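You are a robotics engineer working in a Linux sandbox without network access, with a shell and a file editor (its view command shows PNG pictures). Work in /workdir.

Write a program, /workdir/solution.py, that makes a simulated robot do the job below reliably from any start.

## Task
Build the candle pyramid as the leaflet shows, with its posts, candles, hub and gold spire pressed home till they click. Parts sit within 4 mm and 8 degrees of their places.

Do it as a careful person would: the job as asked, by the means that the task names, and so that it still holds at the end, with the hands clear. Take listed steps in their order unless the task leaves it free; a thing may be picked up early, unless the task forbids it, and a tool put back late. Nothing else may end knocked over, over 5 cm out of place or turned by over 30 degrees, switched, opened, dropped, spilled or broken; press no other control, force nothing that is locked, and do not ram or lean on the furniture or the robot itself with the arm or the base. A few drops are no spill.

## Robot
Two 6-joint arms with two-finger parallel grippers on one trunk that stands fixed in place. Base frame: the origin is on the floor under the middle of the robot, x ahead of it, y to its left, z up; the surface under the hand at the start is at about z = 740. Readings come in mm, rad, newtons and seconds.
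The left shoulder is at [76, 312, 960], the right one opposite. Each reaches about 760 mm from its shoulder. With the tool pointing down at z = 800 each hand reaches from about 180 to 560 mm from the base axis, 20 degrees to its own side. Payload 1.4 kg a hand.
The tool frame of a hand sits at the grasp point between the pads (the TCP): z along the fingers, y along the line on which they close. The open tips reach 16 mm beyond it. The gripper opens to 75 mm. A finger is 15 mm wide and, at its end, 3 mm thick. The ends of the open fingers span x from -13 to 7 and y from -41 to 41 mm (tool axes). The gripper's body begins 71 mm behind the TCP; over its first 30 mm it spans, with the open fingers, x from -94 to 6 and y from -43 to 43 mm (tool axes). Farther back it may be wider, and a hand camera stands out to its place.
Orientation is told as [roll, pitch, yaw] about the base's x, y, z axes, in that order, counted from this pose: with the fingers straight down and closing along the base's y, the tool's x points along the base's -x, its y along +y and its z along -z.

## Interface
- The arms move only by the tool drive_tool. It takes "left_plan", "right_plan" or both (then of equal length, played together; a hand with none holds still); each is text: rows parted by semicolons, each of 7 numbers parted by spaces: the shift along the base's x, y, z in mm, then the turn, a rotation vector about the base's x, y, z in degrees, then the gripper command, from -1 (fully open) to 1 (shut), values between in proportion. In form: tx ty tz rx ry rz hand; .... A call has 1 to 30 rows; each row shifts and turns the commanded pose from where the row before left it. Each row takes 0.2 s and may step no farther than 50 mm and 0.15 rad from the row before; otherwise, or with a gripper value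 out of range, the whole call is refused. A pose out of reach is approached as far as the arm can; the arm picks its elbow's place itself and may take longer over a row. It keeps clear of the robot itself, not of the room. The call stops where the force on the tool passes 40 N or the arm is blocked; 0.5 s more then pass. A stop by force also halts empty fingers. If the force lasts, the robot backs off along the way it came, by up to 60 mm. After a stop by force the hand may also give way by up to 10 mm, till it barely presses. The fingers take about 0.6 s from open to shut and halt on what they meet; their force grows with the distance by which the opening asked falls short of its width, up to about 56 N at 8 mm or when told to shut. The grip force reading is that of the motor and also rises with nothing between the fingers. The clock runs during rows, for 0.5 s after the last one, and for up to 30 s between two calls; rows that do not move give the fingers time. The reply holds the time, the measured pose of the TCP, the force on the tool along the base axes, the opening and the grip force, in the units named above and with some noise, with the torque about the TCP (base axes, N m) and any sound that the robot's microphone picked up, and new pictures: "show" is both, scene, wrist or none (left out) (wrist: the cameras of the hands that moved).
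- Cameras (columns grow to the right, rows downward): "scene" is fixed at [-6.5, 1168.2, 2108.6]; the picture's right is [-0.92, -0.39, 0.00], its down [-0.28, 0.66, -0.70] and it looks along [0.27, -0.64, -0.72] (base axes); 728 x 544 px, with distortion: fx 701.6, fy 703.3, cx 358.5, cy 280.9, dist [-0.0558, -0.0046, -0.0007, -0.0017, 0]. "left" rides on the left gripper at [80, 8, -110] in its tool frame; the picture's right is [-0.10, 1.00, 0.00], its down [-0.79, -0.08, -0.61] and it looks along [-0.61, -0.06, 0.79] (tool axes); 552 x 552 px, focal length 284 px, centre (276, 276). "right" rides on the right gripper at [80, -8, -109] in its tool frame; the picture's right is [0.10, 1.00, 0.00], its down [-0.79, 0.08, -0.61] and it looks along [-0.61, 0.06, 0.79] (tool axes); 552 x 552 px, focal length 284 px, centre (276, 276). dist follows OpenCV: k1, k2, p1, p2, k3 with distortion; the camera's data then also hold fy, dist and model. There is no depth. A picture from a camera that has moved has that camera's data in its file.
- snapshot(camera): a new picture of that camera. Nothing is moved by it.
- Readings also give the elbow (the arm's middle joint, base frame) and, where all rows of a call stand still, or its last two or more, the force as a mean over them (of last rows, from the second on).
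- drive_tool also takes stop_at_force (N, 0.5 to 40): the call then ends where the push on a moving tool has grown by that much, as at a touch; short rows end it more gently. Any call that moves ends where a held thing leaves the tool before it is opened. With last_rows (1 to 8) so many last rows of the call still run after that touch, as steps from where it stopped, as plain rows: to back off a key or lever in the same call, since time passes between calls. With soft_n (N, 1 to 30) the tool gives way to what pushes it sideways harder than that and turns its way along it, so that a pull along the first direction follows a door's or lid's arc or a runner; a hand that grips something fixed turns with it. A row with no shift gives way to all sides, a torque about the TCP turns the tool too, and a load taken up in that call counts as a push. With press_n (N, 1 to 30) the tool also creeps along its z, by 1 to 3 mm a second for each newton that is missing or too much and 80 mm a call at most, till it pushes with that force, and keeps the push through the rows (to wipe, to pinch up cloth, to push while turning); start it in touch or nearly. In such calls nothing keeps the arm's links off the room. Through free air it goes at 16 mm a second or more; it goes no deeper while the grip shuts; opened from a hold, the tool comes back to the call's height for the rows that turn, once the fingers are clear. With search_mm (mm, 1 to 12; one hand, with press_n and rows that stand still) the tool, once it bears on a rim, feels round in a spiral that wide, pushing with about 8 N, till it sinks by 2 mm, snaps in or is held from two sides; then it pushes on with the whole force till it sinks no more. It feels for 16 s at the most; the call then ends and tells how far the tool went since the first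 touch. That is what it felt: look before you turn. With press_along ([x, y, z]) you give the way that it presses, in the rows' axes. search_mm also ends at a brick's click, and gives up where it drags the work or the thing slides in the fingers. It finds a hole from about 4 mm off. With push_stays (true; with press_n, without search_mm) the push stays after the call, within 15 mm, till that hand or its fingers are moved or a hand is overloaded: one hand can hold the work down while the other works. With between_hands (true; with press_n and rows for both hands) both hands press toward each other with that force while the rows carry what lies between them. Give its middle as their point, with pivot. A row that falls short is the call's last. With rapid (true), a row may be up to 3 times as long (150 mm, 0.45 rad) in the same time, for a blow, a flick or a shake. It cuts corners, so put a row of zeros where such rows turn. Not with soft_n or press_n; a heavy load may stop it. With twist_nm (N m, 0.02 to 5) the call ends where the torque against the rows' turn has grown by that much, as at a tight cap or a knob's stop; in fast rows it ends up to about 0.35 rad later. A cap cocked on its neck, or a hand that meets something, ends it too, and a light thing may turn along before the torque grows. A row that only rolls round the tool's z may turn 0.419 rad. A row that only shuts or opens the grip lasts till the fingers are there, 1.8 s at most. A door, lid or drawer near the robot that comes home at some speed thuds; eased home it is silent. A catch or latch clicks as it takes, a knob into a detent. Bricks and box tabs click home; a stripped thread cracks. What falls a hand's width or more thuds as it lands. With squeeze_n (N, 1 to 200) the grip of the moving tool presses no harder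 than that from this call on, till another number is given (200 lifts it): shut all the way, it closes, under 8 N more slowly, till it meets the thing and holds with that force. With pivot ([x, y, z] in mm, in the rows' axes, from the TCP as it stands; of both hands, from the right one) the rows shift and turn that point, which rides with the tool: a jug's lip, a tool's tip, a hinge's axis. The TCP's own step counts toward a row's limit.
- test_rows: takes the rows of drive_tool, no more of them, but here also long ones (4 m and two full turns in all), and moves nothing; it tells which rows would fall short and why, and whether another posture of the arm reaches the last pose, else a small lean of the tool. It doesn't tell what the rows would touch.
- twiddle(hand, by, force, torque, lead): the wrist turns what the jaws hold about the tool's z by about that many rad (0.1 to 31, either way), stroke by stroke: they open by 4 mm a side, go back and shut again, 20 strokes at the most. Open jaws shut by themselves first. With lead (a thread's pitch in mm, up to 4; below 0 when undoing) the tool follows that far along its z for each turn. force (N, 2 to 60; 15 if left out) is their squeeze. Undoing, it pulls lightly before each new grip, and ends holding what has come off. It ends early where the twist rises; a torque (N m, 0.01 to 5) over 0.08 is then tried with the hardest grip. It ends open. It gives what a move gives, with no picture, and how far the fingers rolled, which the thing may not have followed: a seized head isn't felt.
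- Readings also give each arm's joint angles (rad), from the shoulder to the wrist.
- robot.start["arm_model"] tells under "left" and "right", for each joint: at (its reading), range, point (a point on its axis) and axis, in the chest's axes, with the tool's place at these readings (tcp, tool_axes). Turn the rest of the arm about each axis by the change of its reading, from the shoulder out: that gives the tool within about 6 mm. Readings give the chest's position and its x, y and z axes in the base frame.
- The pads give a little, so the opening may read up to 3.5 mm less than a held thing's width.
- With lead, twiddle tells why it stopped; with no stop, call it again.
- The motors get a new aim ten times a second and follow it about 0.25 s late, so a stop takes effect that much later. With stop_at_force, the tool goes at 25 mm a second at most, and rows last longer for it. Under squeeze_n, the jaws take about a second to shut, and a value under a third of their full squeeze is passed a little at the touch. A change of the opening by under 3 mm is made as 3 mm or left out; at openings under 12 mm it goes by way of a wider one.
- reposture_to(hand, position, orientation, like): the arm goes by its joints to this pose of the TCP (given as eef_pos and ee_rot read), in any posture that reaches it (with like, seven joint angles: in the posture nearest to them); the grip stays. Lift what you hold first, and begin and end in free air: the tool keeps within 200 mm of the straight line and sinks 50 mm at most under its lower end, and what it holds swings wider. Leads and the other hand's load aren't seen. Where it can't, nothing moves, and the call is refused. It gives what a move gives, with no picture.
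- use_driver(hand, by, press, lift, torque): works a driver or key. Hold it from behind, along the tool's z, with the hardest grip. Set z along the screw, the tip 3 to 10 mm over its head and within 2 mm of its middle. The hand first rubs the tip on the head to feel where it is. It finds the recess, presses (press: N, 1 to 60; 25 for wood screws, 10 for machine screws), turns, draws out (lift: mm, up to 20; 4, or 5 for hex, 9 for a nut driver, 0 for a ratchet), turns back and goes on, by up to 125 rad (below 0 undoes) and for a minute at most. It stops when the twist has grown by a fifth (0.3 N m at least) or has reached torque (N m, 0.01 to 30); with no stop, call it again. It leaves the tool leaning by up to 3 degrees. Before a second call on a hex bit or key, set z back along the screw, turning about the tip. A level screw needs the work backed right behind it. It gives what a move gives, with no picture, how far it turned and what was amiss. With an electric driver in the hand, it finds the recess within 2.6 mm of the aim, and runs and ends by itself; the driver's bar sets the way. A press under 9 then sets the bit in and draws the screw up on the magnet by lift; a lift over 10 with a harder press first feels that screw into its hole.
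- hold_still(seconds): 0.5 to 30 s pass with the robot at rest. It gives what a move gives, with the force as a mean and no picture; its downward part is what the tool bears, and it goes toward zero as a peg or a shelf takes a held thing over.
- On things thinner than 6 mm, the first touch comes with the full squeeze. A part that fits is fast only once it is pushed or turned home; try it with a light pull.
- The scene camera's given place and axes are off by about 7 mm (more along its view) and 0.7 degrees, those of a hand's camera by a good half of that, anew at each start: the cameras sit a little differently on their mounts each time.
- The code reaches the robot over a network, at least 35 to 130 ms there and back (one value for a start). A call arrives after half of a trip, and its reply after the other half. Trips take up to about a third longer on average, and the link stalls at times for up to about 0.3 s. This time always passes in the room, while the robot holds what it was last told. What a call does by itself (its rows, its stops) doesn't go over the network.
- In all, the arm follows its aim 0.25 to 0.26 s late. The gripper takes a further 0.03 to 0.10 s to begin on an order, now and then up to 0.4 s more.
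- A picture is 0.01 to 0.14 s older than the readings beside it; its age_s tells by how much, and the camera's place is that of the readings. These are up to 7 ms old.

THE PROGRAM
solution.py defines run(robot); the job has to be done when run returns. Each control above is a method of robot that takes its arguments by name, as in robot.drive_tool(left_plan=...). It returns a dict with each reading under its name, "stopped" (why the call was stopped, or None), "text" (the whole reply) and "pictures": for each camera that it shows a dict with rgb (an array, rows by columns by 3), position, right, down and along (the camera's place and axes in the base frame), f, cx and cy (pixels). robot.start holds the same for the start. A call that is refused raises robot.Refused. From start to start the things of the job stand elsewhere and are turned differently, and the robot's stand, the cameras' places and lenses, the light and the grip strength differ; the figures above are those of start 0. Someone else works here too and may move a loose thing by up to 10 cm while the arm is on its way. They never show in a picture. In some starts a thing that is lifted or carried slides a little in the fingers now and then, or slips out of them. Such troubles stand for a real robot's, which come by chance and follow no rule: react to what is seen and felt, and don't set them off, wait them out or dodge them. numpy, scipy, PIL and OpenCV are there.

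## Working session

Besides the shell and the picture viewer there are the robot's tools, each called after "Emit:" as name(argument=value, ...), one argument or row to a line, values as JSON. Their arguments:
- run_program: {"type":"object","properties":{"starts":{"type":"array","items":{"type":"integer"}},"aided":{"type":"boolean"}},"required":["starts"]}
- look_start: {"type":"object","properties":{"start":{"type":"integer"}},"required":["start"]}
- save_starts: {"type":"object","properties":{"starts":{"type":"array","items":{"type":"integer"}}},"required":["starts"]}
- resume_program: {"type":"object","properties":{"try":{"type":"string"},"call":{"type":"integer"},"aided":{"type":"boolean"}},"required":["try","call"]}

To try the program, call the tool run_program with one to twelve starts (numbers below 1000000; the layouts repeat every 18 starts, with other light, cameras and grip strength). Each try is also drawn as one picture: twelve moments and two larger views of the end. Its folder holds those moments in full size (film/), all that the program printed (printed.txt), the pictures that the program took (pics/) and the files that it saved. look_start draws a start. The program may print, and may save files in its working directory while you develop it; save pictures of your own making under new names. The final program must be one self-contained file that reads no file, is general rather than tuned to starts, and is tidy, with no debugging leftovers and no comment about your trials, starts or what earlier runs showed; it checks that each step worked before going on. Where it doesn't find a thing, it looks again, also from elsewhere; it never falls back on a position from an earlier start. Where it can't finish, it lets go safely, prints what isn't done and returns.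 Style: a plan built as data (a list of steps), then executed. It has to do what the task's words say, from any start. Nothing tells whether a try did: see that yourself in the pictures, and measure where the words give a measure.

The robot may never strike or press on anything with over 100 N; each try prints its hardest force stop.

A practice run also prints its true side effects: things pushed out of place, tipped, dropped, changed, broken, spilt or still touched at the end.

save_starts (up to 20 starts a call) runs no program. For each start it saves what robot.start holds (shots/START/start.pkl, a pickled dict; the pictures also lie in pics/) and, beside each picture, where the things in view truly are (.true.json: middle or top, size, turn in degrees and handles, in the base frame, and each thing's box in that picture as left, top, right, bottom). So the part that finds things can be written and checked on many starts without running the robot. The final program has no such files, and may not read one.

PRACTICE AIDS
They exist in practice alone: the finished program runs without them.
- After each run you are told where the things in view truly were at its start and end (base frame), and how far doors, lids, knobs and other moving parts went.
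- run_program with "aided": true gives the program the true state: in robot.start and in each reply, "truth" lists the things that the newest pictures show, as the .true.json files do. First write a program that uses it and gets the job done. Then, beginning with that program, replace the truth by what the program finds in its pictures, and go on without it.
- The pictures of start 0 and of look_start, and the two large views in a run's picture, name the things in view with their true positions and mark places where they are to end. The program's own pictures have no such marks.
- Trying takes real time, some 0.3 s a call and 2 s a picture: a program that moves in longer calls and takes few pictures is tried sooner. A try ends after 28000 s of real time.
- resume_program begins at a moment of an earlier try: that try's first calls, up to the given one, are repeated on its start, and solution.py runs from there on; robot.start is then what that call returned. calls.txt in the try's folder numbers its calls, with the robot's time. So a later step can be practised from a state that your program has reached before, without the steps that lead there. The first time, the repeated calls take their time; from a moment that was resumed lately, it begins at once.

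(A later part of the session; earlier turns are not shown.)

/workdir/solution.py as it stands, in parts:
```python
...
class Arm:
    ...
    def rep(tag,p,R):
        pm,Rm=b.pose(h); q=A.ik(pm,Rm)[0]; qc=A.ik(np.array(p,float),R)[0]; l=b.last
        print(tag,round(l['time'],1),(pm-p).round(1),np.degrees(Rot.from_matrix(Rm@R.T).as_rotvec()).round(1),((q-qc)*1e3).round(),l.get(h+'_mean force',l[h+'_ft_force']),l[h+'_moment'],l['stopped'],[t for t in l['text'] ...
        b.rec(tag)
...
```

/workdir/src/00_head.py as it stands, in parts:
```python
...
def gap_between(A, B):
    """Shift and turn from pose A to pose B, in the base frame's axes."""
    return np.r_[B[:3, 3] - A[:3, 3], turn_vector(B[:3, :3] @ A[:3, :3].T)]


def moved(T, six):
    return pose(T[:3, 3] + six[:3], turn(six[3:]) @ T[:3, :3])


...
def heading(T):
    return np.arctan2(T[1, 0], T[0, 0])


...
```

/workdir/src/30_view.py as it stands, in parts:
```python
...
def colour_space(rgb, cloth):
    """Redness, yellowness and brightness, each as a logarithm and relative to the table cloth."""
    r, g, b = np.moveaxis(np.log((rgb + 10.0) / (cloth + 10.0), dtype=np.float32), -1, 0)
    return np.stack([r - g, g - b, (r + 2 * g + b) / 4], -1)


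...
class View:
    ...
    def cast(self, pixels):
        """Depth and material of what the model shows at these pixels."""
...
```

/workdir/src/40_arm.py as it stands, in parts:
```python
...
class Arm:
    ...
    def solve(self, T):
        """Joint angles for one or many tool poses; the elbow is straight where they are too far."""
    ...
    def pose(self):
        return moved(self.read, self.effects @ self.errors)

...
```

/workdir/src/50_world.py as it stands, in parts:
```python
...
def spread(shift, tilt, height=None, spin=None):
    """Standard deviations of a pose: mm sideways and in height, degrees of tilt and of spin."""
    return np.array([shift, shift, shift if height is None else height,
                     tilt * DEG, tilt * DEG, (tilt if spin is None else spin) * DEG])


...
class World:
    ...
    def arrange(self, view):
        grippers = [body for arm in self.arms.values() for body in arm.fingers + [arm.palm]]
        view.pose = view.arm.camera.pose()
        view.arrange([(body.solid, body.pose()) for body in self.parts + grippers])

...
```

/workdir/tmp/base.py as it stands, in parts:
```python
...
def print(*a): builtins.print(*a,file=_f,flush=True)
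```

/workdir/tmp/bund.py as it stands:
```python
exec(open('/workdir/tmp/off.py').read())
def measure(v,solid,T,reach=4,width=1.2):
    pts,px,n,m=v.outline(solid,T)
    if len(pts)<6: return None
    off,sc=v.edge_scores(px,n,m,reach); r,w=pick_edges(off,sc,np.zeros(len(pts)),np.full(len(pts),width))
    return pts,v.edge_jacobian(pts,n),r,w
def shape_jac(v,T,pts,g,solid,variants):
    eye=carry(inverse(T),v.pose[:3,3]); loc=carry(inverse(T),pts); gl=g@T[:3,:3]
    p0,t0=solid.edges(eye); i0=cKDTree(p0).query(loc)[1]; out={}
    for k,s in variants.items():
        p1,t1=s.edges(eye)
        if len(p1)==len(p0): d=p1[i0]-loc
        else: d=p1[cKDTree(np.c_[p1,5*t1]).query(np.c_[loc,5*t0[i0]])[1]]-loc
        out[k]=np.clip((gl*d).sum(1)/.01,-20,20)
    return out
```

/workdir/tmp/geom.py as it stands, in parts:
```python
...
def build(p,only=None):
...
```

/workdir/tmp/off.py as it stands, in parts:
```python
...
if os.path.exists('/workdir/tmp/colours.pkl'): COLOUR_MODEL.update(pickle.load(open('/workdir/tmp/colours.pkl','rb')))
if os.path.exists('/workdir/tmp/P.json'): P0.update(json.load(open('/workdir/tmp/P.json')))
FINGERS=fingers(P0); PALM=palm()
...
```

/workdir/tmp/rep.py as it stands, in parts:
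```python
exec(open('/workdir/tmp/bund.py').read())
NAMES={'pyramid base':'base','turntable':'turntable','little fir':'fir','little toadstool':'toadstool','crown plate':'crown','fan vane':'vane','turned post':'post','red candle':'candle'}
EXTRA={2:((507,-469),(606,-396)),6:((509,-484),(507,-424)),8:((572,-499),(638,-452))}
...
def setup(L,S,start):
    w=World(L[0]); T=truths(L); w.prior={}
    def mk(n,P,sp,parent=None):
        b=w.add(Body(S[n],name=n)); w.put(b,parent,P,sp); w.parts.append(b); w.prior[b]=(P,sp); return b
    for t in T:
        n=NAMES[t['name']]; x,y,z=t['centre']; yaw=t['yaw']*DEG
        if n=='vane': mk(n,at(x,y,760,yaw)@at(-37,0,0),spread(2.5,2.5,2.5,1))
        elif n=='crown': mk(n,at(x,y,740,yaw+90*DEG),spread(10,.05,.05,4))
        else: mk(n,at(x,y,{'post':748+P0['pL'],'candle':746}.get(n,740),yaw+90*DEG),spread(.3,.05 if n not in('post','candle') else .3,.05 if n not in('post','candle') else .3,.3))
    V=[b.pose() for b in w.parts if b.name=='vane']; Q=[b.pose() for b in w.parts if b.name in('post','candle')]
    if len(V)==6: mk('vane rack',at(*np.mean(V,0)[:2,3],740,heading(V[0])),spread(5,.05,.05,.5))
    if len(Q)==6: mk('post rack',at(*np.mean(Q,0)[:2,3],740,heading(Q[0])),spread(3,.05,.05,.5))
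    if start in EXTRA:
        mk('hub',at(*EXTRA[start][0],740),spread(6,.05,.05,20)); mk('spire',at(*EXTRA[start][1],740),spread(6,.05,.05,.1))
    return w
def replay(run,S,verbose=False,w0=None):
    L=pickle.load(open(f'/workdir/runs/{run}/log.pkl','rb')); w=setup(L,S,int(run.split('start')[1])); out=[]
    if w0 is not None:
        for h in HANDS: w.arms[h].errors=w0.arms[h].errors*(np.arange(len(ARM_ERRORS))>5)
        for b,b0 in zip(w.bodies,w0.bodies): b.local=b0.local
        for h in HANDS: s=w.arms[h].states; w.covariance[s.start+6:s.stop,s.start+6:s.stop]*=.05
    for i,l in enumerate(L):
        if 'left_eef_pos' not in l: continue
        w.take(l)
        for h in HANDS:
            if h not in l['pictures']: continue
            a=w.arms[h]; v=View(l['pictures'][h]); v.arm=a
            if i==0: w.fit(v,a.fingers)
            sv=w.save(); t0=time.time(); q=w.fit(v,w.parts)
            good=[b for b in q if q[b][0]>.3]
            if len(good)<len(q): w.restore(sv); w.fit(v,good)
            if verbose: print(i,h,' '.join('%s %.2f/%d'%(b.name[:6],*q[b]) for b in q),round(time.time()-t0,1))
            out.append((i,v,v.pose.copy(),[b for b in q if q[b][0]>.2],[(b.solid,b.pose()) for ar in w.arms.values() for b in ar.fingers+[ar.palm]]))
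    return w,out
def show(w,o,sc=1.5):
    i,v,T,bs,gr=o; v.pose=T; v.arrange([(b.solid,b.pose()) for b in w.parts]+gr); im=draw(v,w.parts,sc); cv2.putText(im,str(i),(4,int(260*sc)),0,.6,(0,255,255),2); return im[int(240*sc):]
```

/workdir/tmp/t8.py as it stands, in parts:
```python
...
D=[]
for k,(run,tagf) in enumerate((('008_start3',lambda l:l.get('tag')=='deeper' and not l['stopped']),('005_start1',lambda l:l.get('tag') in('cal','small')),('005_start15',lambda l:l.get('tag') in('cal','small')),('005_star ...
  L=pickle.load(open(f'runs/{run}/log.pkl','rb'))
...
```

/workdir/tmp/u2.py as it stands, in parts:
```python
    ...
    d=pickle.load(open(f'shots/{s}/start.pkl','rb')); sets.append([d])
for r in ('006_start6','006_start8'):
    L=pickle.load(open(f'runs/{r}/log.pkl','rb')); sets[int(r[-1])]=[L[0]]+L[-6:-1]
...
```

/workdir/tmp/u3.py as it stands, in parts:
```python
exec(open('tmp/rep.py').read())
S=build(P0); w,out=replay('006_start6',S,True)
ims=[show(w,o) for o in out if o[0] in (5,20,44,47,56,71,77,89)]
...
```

View /workdir/tmp/a.png

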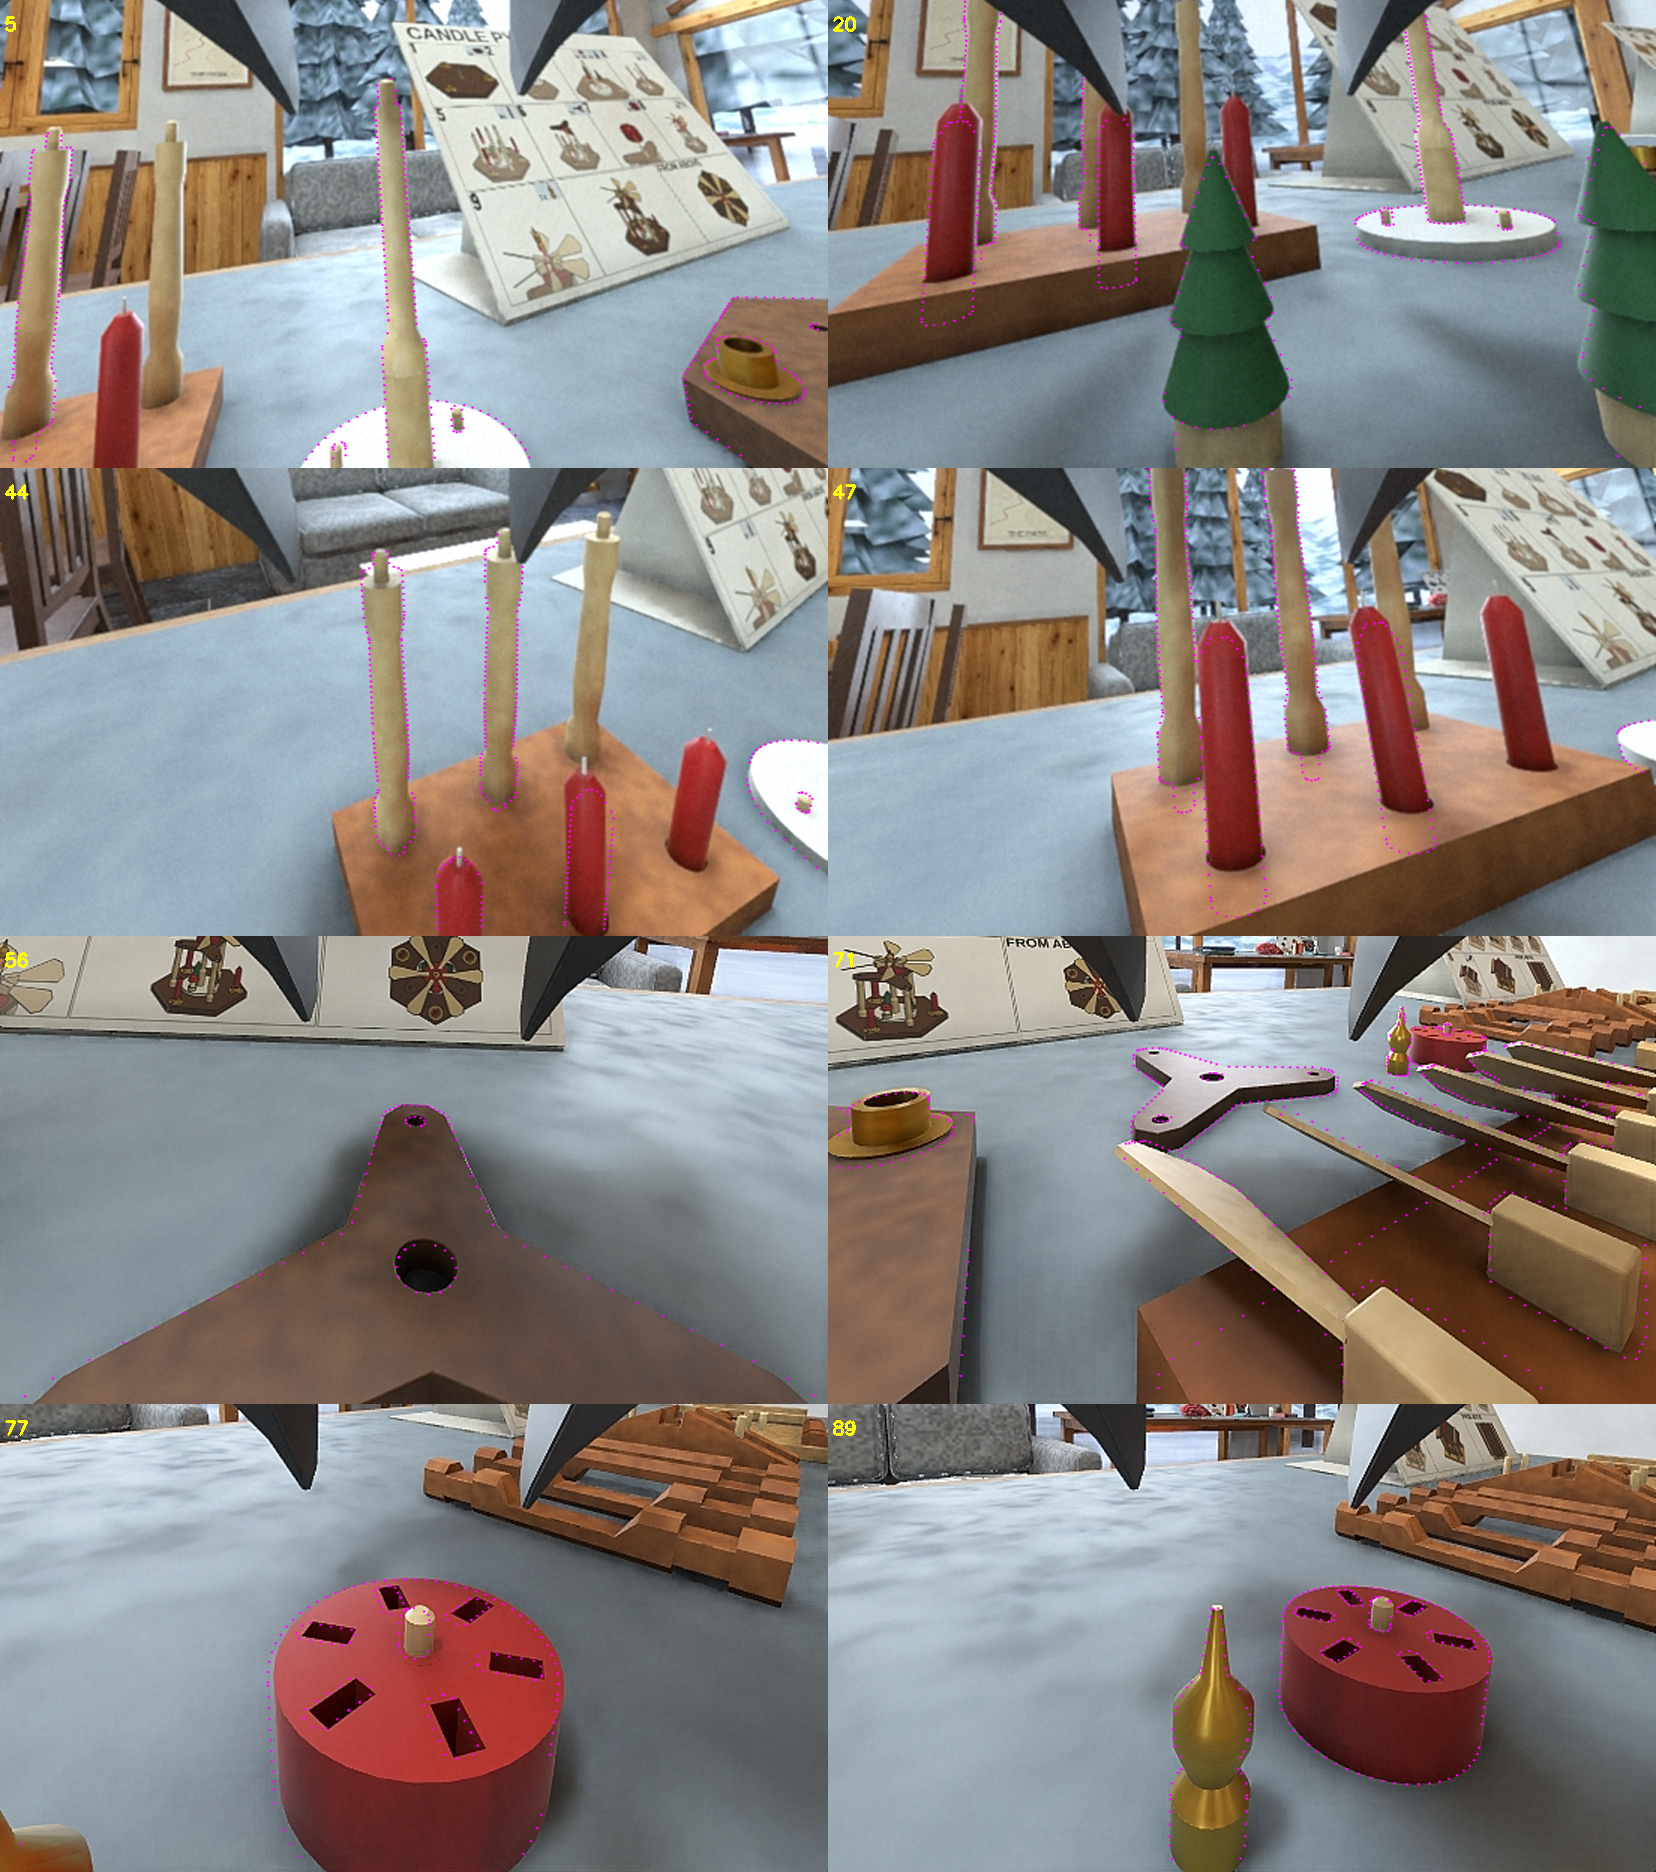

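```bash
cd /workdir; python - <<'E'
s=open('tmp/rep.py').read()
s=s.replace("""    if len(Q)==6: mk('post rack',at(*np.mean(Q,0)[:2,3],740,heading(Q[0])),spread(3,.05,.05,.5))
""","""    C=max([b.pose() for b in w.parts if b.name=='candle'],key=lambda T:T[1,3])@at(30,-55,-6)
    mk('post rack',C,spread(.4,.05,.05,.3))
    if len(Q)<6:
        for n,x,z in (('post',30,8+P0['pL']),('candle',-30,6)):
            for y in (0,-55):
                P=C@at(x,y,z)
                if min(np.linalg.norm((P-q)[:2,3]) for q in Q)>10: mk(n,P,spread(.7,.3))
""")
s=s.replace("mk('vane rack',at(*np.mean(V,0)[:2,3],740,heading(V[0])),spread(5,.05,.05,.5))","mk('vane rack',at(*np.mean(V,0)[:2,3],740,heading(V[0])),spread(.5,.05,.05,.3))")
s=s.replace("at(x,y,760,yaw)@at(-37,0,0),spread(2.5,2.5,2.5,1)","at(x,y,760,yaw)@at(-37,0,0),spread(1,2.5,.5,1)")
open('tmp/rep.py','w').write(s)
E
cat > tmp/u4.py <<'E'
exec(open('tmp/rep.py').read())
PRE={'b':'base','t':'turntable','p':'post','c':'candle','f':'fir','m':'toadstool','s':'spire','h':'hub','k':'crown','r':'vane rack','q':'post rack','v':'vane'}
FIX=set('pL pTr vT vTw vL'.split())
keys=[k for k in P0 if k[0] in PRE and k not in FIX]; P1=dict(P0); n=len(keys)
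RUNS=['006_start6','006_start8','005_start2','005_start6','005_start8']+sys.argv[2:]; W={}
for it in range(int(sys.argv[1])):
    S=build(P0); var={}
    for k in keys: var.setdefault(PRE[k[0]],{})[k]=build({**P0,k:P0[k]+.01},[PRE[k[0]]])[PRE[k[0]]]
    A=np.eye(n)/2.**2; b=np.zeros(n); R={}; outs={}; back=[]
    for run in RUNS:
        w,out=replay(run,S,w0=W.get(run)); W[run]=w; outs[run]=out; m=n+6*len(w.parts)
        N=np.zeros((m,m)); y=np.zeros(m)
        for j,bd in enumerate(w.parts):
            P,sp=w.prior[bd]; sl=slice(n+6*j,n+6*j+6); N[sl,sl]+=np.diag(1/sp**2); y[sl]+=gap_between(bd.pose(),P)/sp**2
        for i,v,T,bs,gr in out:
            if i>=95 or not bs: continue
            v.pose=T; v.arrange([(x.solid,x.pose()) for x in w.parts]+gr); rows=[]
            for bd in bs:
                big=bd.name in('vane rack','post rack') and it<4
                o=measure(v,bd.solid,bd.pose(),16 if big else 8,6 if big else 2.5 if it<3 else 1.2)
                if o is None: continue
                pts,g,r,ww=o; J=np.zeros((len(r),m+6)); j=w.parts.index(bd)
                for k,c in shape_jac(v,bd.pose(),pts,g,bd.solid,var[bd.name]).items(): J[:,keys.index(k)]=c
                J[:,n+6*j:n+6*j+6]=np.c_[g,np.cross(pts-bd.pose()[:3,3],g)]; J[:,m:]=-np.c_[g,np.cross(pts-T[:3,3],g)]
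                rows.append((J,r,ww)); R.setdefault(bd.name,[]).append((np.sqrt((ww*r*r).sum()/ww.sum()),ww.mean()))
            if not rows: continue
            J,r,ww=[np.concatenate(c) for c in zip(*rows)]; ww=ww/1.**2
            M=J.T@(J*ww[:,None]); z=J.T@(ww*r); M[m:,m:]+=np.diag(1/spread(1,.25)**2); K=M[:m,m:]@np.linalg.inv(M[m:,m:])
            N+=M[:m,:m]-K@M[m:,:m]; y+=z[:m]-K@z[m:]
        K=N[:n,n:]@np.linalg.inv(N[n:,n:]); A+=N[:n,:n]-K@N[n:,:n]; b+=y[:n]-K@y[n:]; back.append((w,N,y))
    d=np.linalg.solve(A,b)
    for w,N,y in back:
        e=np.linalg.solve(N[n:,n:],y[n:]-N[n:,:n]@d).reshape(-1,6)
        for bd,x in zip(w.parts,e): bd.local=moved(bd.local,x)
    for k,x in zip(keys,d): P0[k]+=x
    print(it,' '.join('%s %.2f/%.2f'%(k[:6],*np.median(x,0)) for k,x in R.items()),flush=True)
sd=np.sqrt(np.diag(np.linalg.inv(A)))
print(' '.join('%s=%.1f%s'%(k,P0[k],'?' if s>.4 else '') for k,s in zip(keys,sd))); json.dump(P0,open('tmp/P.json','w'))
pickle.dump({r:([(b.name,b.pose()) for b in W[r].parts],[(i,v.arm.name,T,[W[r].parts.index(b) for b in bs],v.cloth) for i,v,T,bs,gr in outs[r]]) for r in RUNS},open('tmp/bundle.pkl','wb'))
for r in RUNS[:2]: print([(b.name,(b.pose()[:3,3]-W[r].prior[b][0][:3,3]).round(1).tolist(),(gap_between(W[r].prior[b][0],b.pose())[3:]/DEG).round(1).tolist()) for b in W[r].parts if b.name in('vane','crown','turntable')])
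ims=[show(W['006_start6'],o) for o in outs['006_start6'] if o[0] in (32,47,68,71,77,89)]+[show(W['006_start8'],o) for o in outs['006_start8'] if o[0] in (71,74)]
cv2.imwrite('tmp/a.png',np.vstack([np.hstack(ims[k:k+2]) for k in (0,2,4,6)]))
E
python - <<'E'
import json
p=json.load(open('/workdir/tmp/P.json')); p.update(hR=26.5,rX0=-22,rX1=42); json.dump(p,open('/workdir/tmp/P.json','w'))
E
export OMP_NUM_THREADS=1; time python tmp/u4.py 7
```

```text
0 base 0.89/0.57 turnta 1.07/0.54 fir 0.49/0.67 toadst 0.73/0.65 candle 0.92/0.67 post r 1.37/0.63 crown 0.65/0.61 vane 1.32/0.50 vane r 2.40/0.60 hub 1.10/0.53 spire 0.94/0.61 post 0.85/0.58
1 base 0.71/0.58 turnta 0.95/0.54 fir 0.41/0.70 toadst 0.58/0.67 candle 0.44/0.68 post r 0.23/0.64 crown 0.43/0.60 vane 0.96/0.52 vane r 0.65/0.62 hub 0.73/0.57 spire 0.86/0.62 post 0.68/0.59
2 base 0.73/0.58 turnta 0.97/0.54 fir 0.41/0.69 toadst 0.57/0.68 candle 0.40/0.67 post r 0.24/0.63 crown 0.44/0.61 vane 0.87/0.53 vane r 0.58/0.63 hub 0.72/0.59 spire 0.82/0.61 post 0.63/0.60
3 base 0.47/0.66 turnta 0.47/0.63 fir 0.35/0.76 toadst 0.42/0.74 candle 0.35/0.76 post r 0.27/0.63 crown 0.34/0.70 vane 0.56/0.61 vane r 0.48/0.62 hub 0.47/0.64 spire 0.54/0.69 post 0.43/0.68
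4 base 0.47/0.66 turnta 0.45/0.63 fir 0.35/0.77 toadst 0.45/0.73 candle 0.35/0.76 post r 0.22/0.79 crown 0.36/0.70 vane 0.54/0.61 vane r 0.45/0.75 hub 0.45/0.64 spire 0.54/0.69 post 0.42/0.67
5 base 0.45/0.66 turnta 0.45/0.63 fir 0.35/0.77 toadst 0.44/0.74 candle 0.35/0.76 post r 0.21/0.79 crown 0.37/0.71 vane 0.55/0.62 vane r 0.46/0.75 hub 0.44/0.64 spire 0.54/0.70 post 0.43/0.68
6 base 0.46/0.66 turnta 0.44/0.64 fir 0.35/0.77 toadst 0.44/0.74 candle 0.34/0.76 post r 0.20/0.79 crown 0.36/0.69 vane 0.56/0.61 vane r 0.47/0.75 hub 0.45/0.65 spire 0.52/0.68 post 0.41/0.68
bT=18.9 bH=66.4 bHr=4.1 bC=88.1 bF=16.0 bFh=2.4 bCr=10.3 bCh=13.4 bWr=8.0 bWh=2.3 bPr=2.3 tD=7.4 tS=8.9 tS1=51.4 tS2=57.7? tR=6.0 tR1=149.5 tT=3.8 tP=31.1 tPr=2.3 tPh=14.5 pA=9.0 pA1=14.6 pB1=21.0 pB=6.2 pC1=49.6 pC=7.6 pD1=96.7 pD=6.0 pE1=106.7 pE=7.3 pE2=124.3 pU=3.0 cR=6.8 c1=63.7 c2=69.9 c2r=2.9 fP=10.1 f0=9.8 f0r=11.9 f1=22.8 f1a=7.1 f1r=10.1 f2=35.8 f2a=5.0 f2r=7.7 f3r=0.7 mP=10.2 m0=9.4 m0r=7.0 m1=27.5 m1r=5.5 m2=32.3 m2r=11.3 m3=38.0 m3r=7.1 sR=7.7 s1=10.4 s2=15.1 s2r=4.5 s3=21.9 s3r=7.6 s4=27.5 s4r=7.9 s5=32.3 s5r=5.1 s6=34.3 s6r=2.9 s7=49.0 s7r=1.0 hR=28.6 hH=23.5 hPr=2.9 hS0=14.7 hS1=25.0 hSw=2.7 kN=23.4 kX=69.7 kW=11.7 kT=78.2 kTw=5.5 kHr=3.9 kCr=7.4 rX0=-22.3 rX1=46.7 rY=137.9 rH=21.5 qX0=-52.0 qX1=51.8 qY=80.0 qH=17.9 vX0=-6.7 vX1=12.8 vW=4.8 vH=15.9 vA=-33.6 vB=-1.9 vZ=10.8 vb0=8.9? vw0=5.2? vb1=70.6 vw1=21.2 vb2=82.0 vw2=12.1 vt=0.9
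[('turntable', [0.3, -0.0, 0.0], [0.1, -0.1, 0.3]), ('crown', [-18.6, -3.8, -0.1], [-0.0, -0.1, -0.0]), ('vane', [0.6, -0.5, 2.1], [-1.7, 0.4, 0.2]), ('vane', [0.1, -0.9, 1.8], [-1.2, -0.0, 0.2]), ('vane', [-0.1, -0.9, 2.3], [-0.9, 0.4, 0.1]), ('vane', [-0.0, -0.5, 1.3], [-0.6, -0.4, 0.1]), ('vane', [0.2, -0.3, 0.7], [-1.1, -0.9, -0.3]), ('vane', [1.4, -0.0, 0.5], [-0.5, 2.1, -0.1])]
[('turntable', [0.3, -0.3, 0.0], [0.1, -0.1, -0.1]), ('crown', [-17.6, -1.0, -0.1], [0.0, -0.0, 0.3]), ('vane', [0.2, -0.8, 1.8], [-1.9, 0.5, 0.1]), ('vane', [1.4, -0.3, 1.4], [-1.2, 0.0, 0.4]), ('vane', [1.2, -0.6, 1.1], [-0.8, -0.4, 0.5]), ('vane', [0.5, -0.7, 1.0], [-1.1, -0.6, 0.7]), ('vane', [-0.2, -1.3, 0.5], [-0.9, -1.2, 1.1]), ('vane', [0.1, -1.4, 0.9], [-1.6, -1.2, 1.4])]
real	1m57.840s
user	1m57.031s
sys	0m0.776s
```

View /workdir/tmp/a.png

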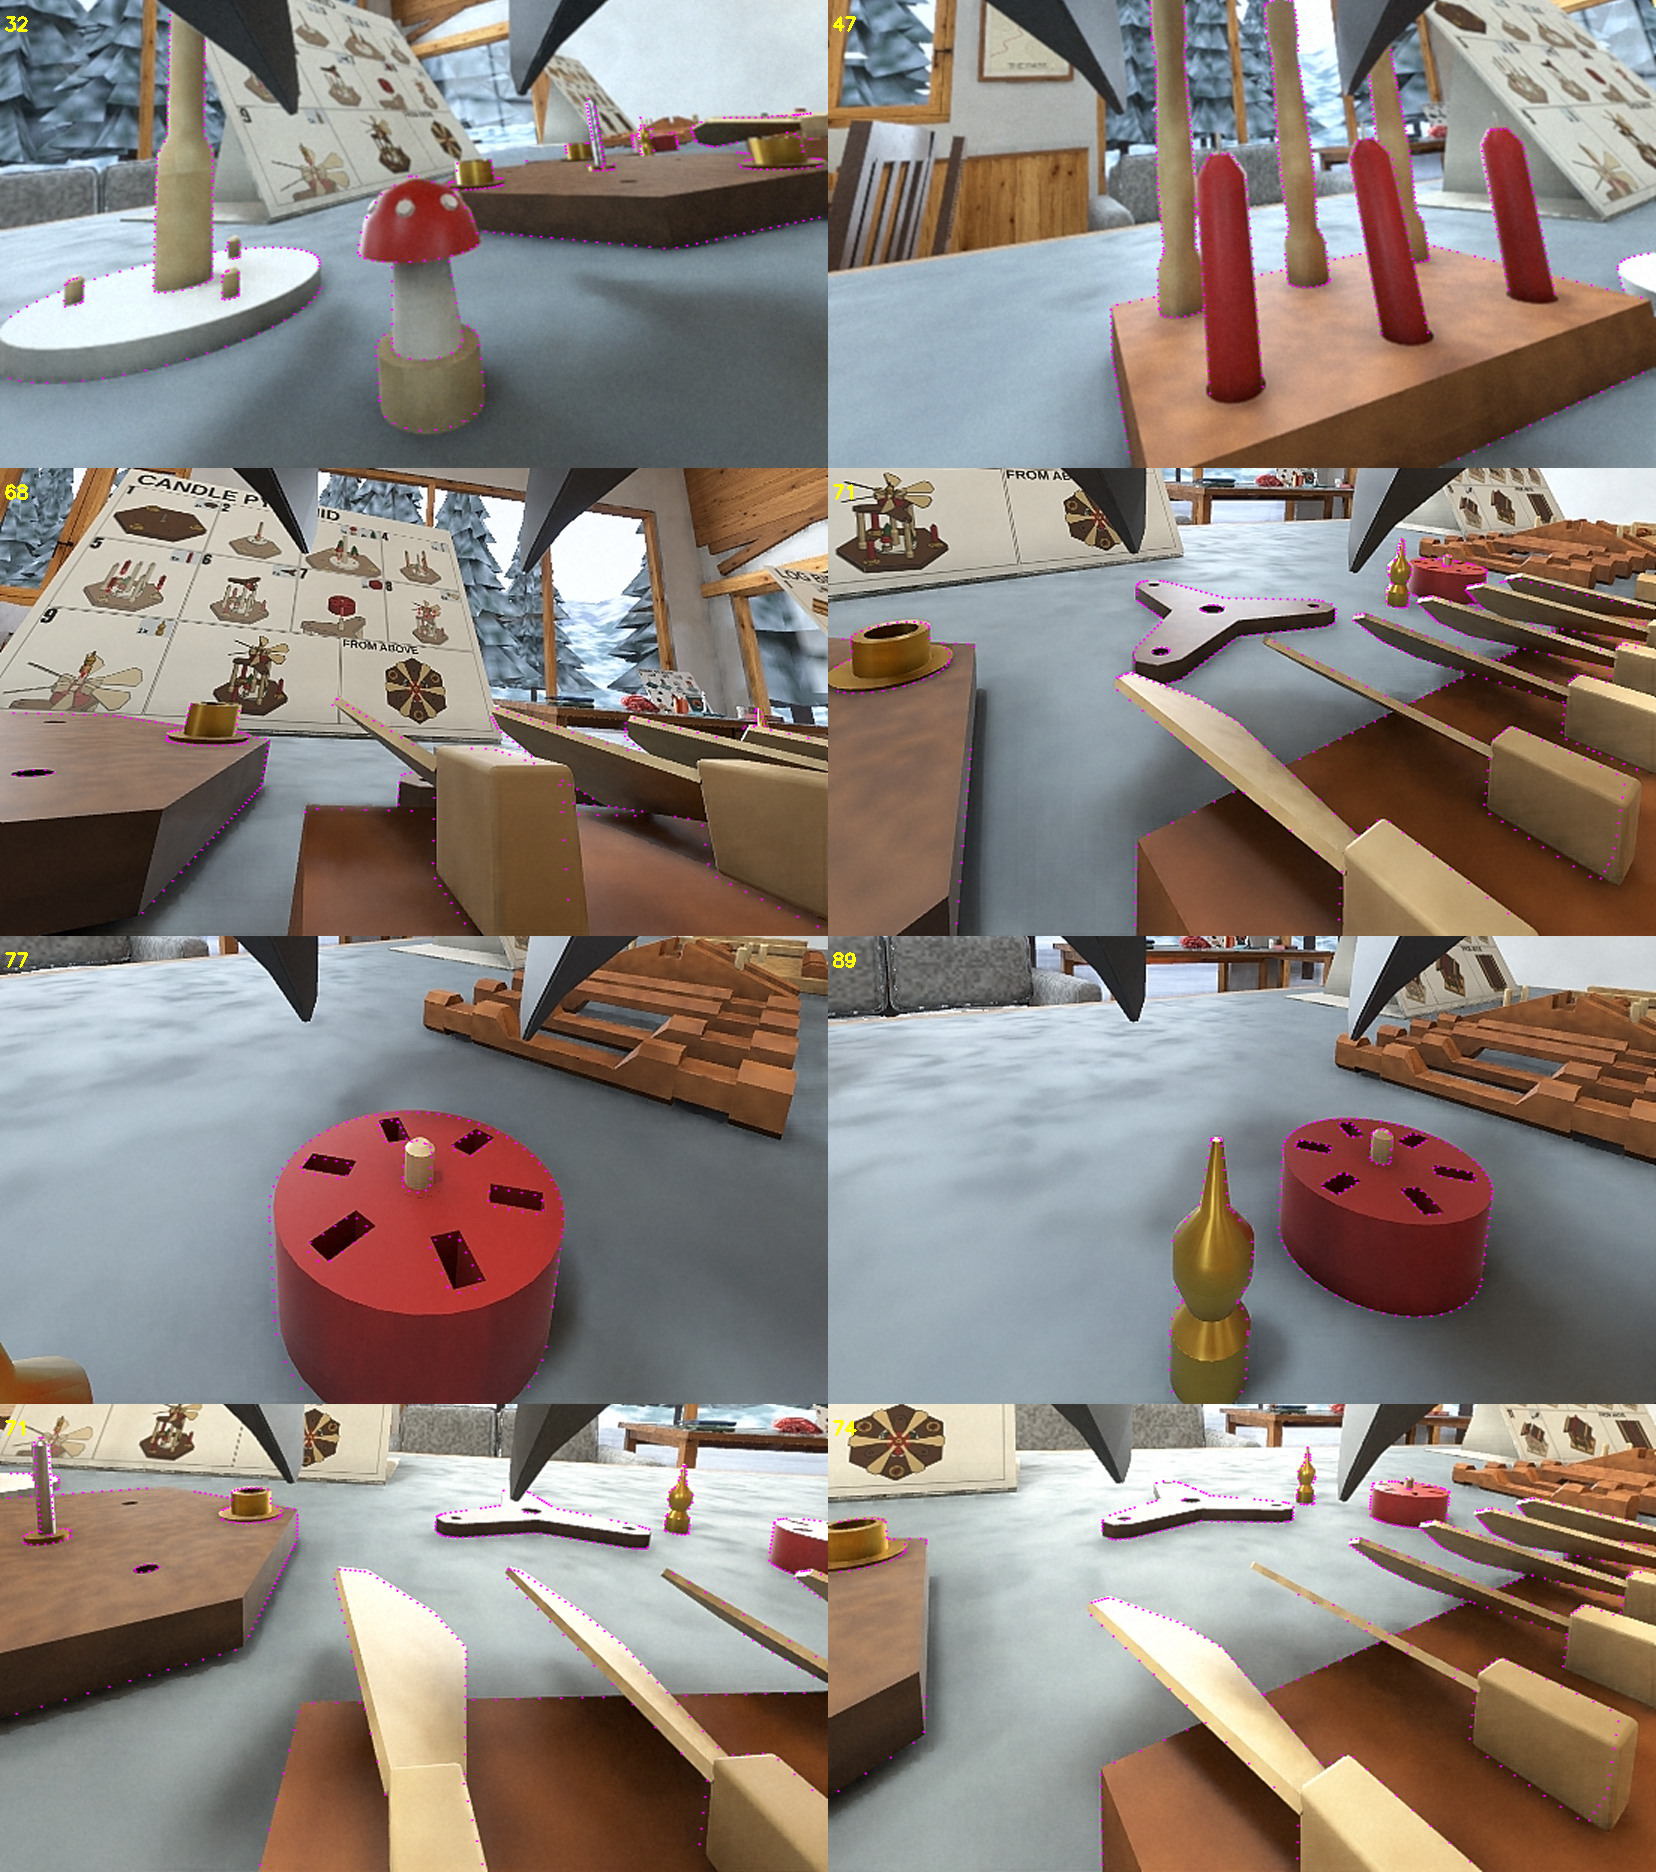

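```bash
cd /workdir; export OMP_NUM_THREADS=1; python - <<'E'
import json
p=json.load(open('/workdir/tmp/P.json')); p.update(vX0=-10,vB=0,vH=16.5,vW=5); json.dump(p,open('/workdir/tmp/P.json','w'))
s=open('tmp/rep.py').read()
s=s.replace("""    if len(V)==6: mk('vane rack',at(*np.mean(V,0)[:2,3],740,heading(V[0])),spread(.5,.05,.05,.3))
""","""    if len(V)==6: mk('vane rack',at(*np.mean(V,0)[:2,3],740,heading(V[0])),spread(.5,.05,.05,.3))
    if not any(b.name=='candle' for b in w.parts): return w
""")
s=s.replace("mk(n,at(x,y,740,yaw+90*DEG),spread(10,.05,.05,4))","mk(n,at(x,y,740,yaw+90*DEG)@at(-18,0,0),spread(.7,.05,.05,.5))")
s=s.replace("at(x,y,760,yaw)@at(-37,0,0),spread(1,2.5,.5,1)","at(x,y,740+P0['rH'],yaw)@at(-36.5,-.7,0),spread(1,1.5,.3,1)")
s=s.replace("L=pickle.load(open(f'/workdir/runs/{run}/log.pkl','rb')); w=","L=pickle.load(open(f'/workdir/runs/{run}/log.pkl','rb')) if run[0]!='s' else [pickle.load(open(f'/workdir/shots/{run[5:]}/start.pkl','rb'))]; w=")
open('tmp/rep.py','w').write(s)
E
cat > tmp/u5.py <<'E'
exec(open('tmp/rep.py').read())
S=build(P0); D={m:{} for m in range(12)}; rng=np.random.default_rng(0)
for run in ['start%d'%k for k in range(18)]+['006_start6','006_start8','005_start2','005_start1','005_start15']:
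    w,out=replay(run,S); st=run.split('start')[1]
    for i,v,T,bs,gr in out[::1 if len(out)<60 else 3]:
        if i>=95: continue
        v.pose=T; v.arrange([(b.solid,b.pose()) for b in w.parts]+gr); px=np.mgrid[0:552:2,0:552:2].T.astype(float)
        dm=[v.cast(r.reshape(-1,2)) for r in np.array_split(px,8)]; lab=np.hstack([x[1] for x in dm]).reshape(276,276); dep=np.hstack([x[0] for x in dm]).reshape(276,276)
        v.arrange([(b.solid,b.pose()) for b in bs]); lab2=np.hstack([v.cast(r.reshape(-1,2))[1] for r in np.array_split(px,8)]).reshape(276,276)
        col=colour_space(v.rgb[::2,::2],v.cloth)
        for m in range(12):
            k=cv2.erode(np.uint8((lab==m)&((lab2==m)|(m in(ROOM,CLOTH,GRIPPER)))),np.ones((2,2) if m in(HOLE,STEEL) else (3,3),'u1'))>0
            if m!=GRIPPER: k[290//2:]&=(abs(np.arange(276)-138)<25)[None]&(np.arange(145,276)<190)[:,None]
            c=col[k]
            if len(c): D[m].setdefault(st+v.arm.name,[]).append(c[rng.choice(len(c),min(len(c),300),replace=False)])
X={}
for m in D:
    xs=[np.vstack(v) for v in D[m].values()]; X[m]=np.vstack([x[rng.choice(len(x),min(len(x),500),replace=False)] for x in xs]); print(m,len(xs),len(X[m]),np.percentile(X[m],[5,50,95],axis=0).T.round(2).tolist())
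pickle.dump(X,open('tmp/coldata.pkl','wb'))
im=np.full((600,1600,3),255,'u1'); cols=[(200,200,200),(200,150,100),(30,50,100),(30,100,220),(100,200,220),(0,200,200),(0,0,255),(0,150,0),(255,0,255),(0,0,0),(255,0,0),(90,90,90)]
for m in range(1,12):
    for x in X[m][::max(1,len(X[m])//2500)]:
        cv2.circle(im,(int(250+x[0]*250),int(480-x[1]*250)),1,cols[m],-1); cv2.circle(im,(int(1000+(x[0]+x[1])*200),int(150-x[2]*190)),1,cols[m],-1)
cv2.imwrite('tmp/a.png',im)
E
time python tmp/u5.py
```

```text
0 36 12800 [[-0.01, 0.06, 0.3], [-0.02, 0.03, 0.33], [-1.04, -0.26, 0.29]]
1 36 12800 [[-0.02, 0.0, 0.43], [-0.02, 0.01, 0.36], [-0.6, -0.02, 0.16]]
2 10 5000 [[0.22, 0.32, 0.41], [0.13, 0.24, 0.36], [-1.32, -0.43, -0.13]]
3 10 5000 [[0.35, 0.47, 0.58], [0.23, 0.41, 0.6], [-1.26, -0.45, -0.07]]
4 10 5000 [[0.09, 0.22, 0.38], [0.21, 0.34, 0.48], [-0.73, -0.17, 0.32]]
5 10 4596 [[0.2, 0.41, 0.74], [0.5, 0.94, 1.7], [-1.65, -0.72, 0.11]]
6 10 4506 [[0.56, 1.07, 1.3], [0.02, 0.11, 0.26], [-1.37, -0.93, -0.13]]
7 8 2665 [[-0.49, -0.42, -0.34], [0.36, 0.46, 0.54], [-1.14, -0.85, -0.55]]
8 9 4294 [[0.04, 0.08, 0.12], [0.0, 0.06, 0.11], [-0.45, 0.37, 0.47]]
9 10 2614 [[-0.01, 0.49, 1.59], [-0.01, 0.2, 0.55], [-2.51, -1.84, -0.53]]
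10 9 2248 [[0.07, 0.31, 0.47], [0.03, 0.26, 0.59], [-1.17, -0.71, 0.2]]
11 36 12800 [[0.03, 0.08, 0.19], [-0.0, 0.05, 0.15], [-1.44, -0.92, 0.22]]
real	0m46.561s
user	0m45.663s
sys	0m0.868s
```

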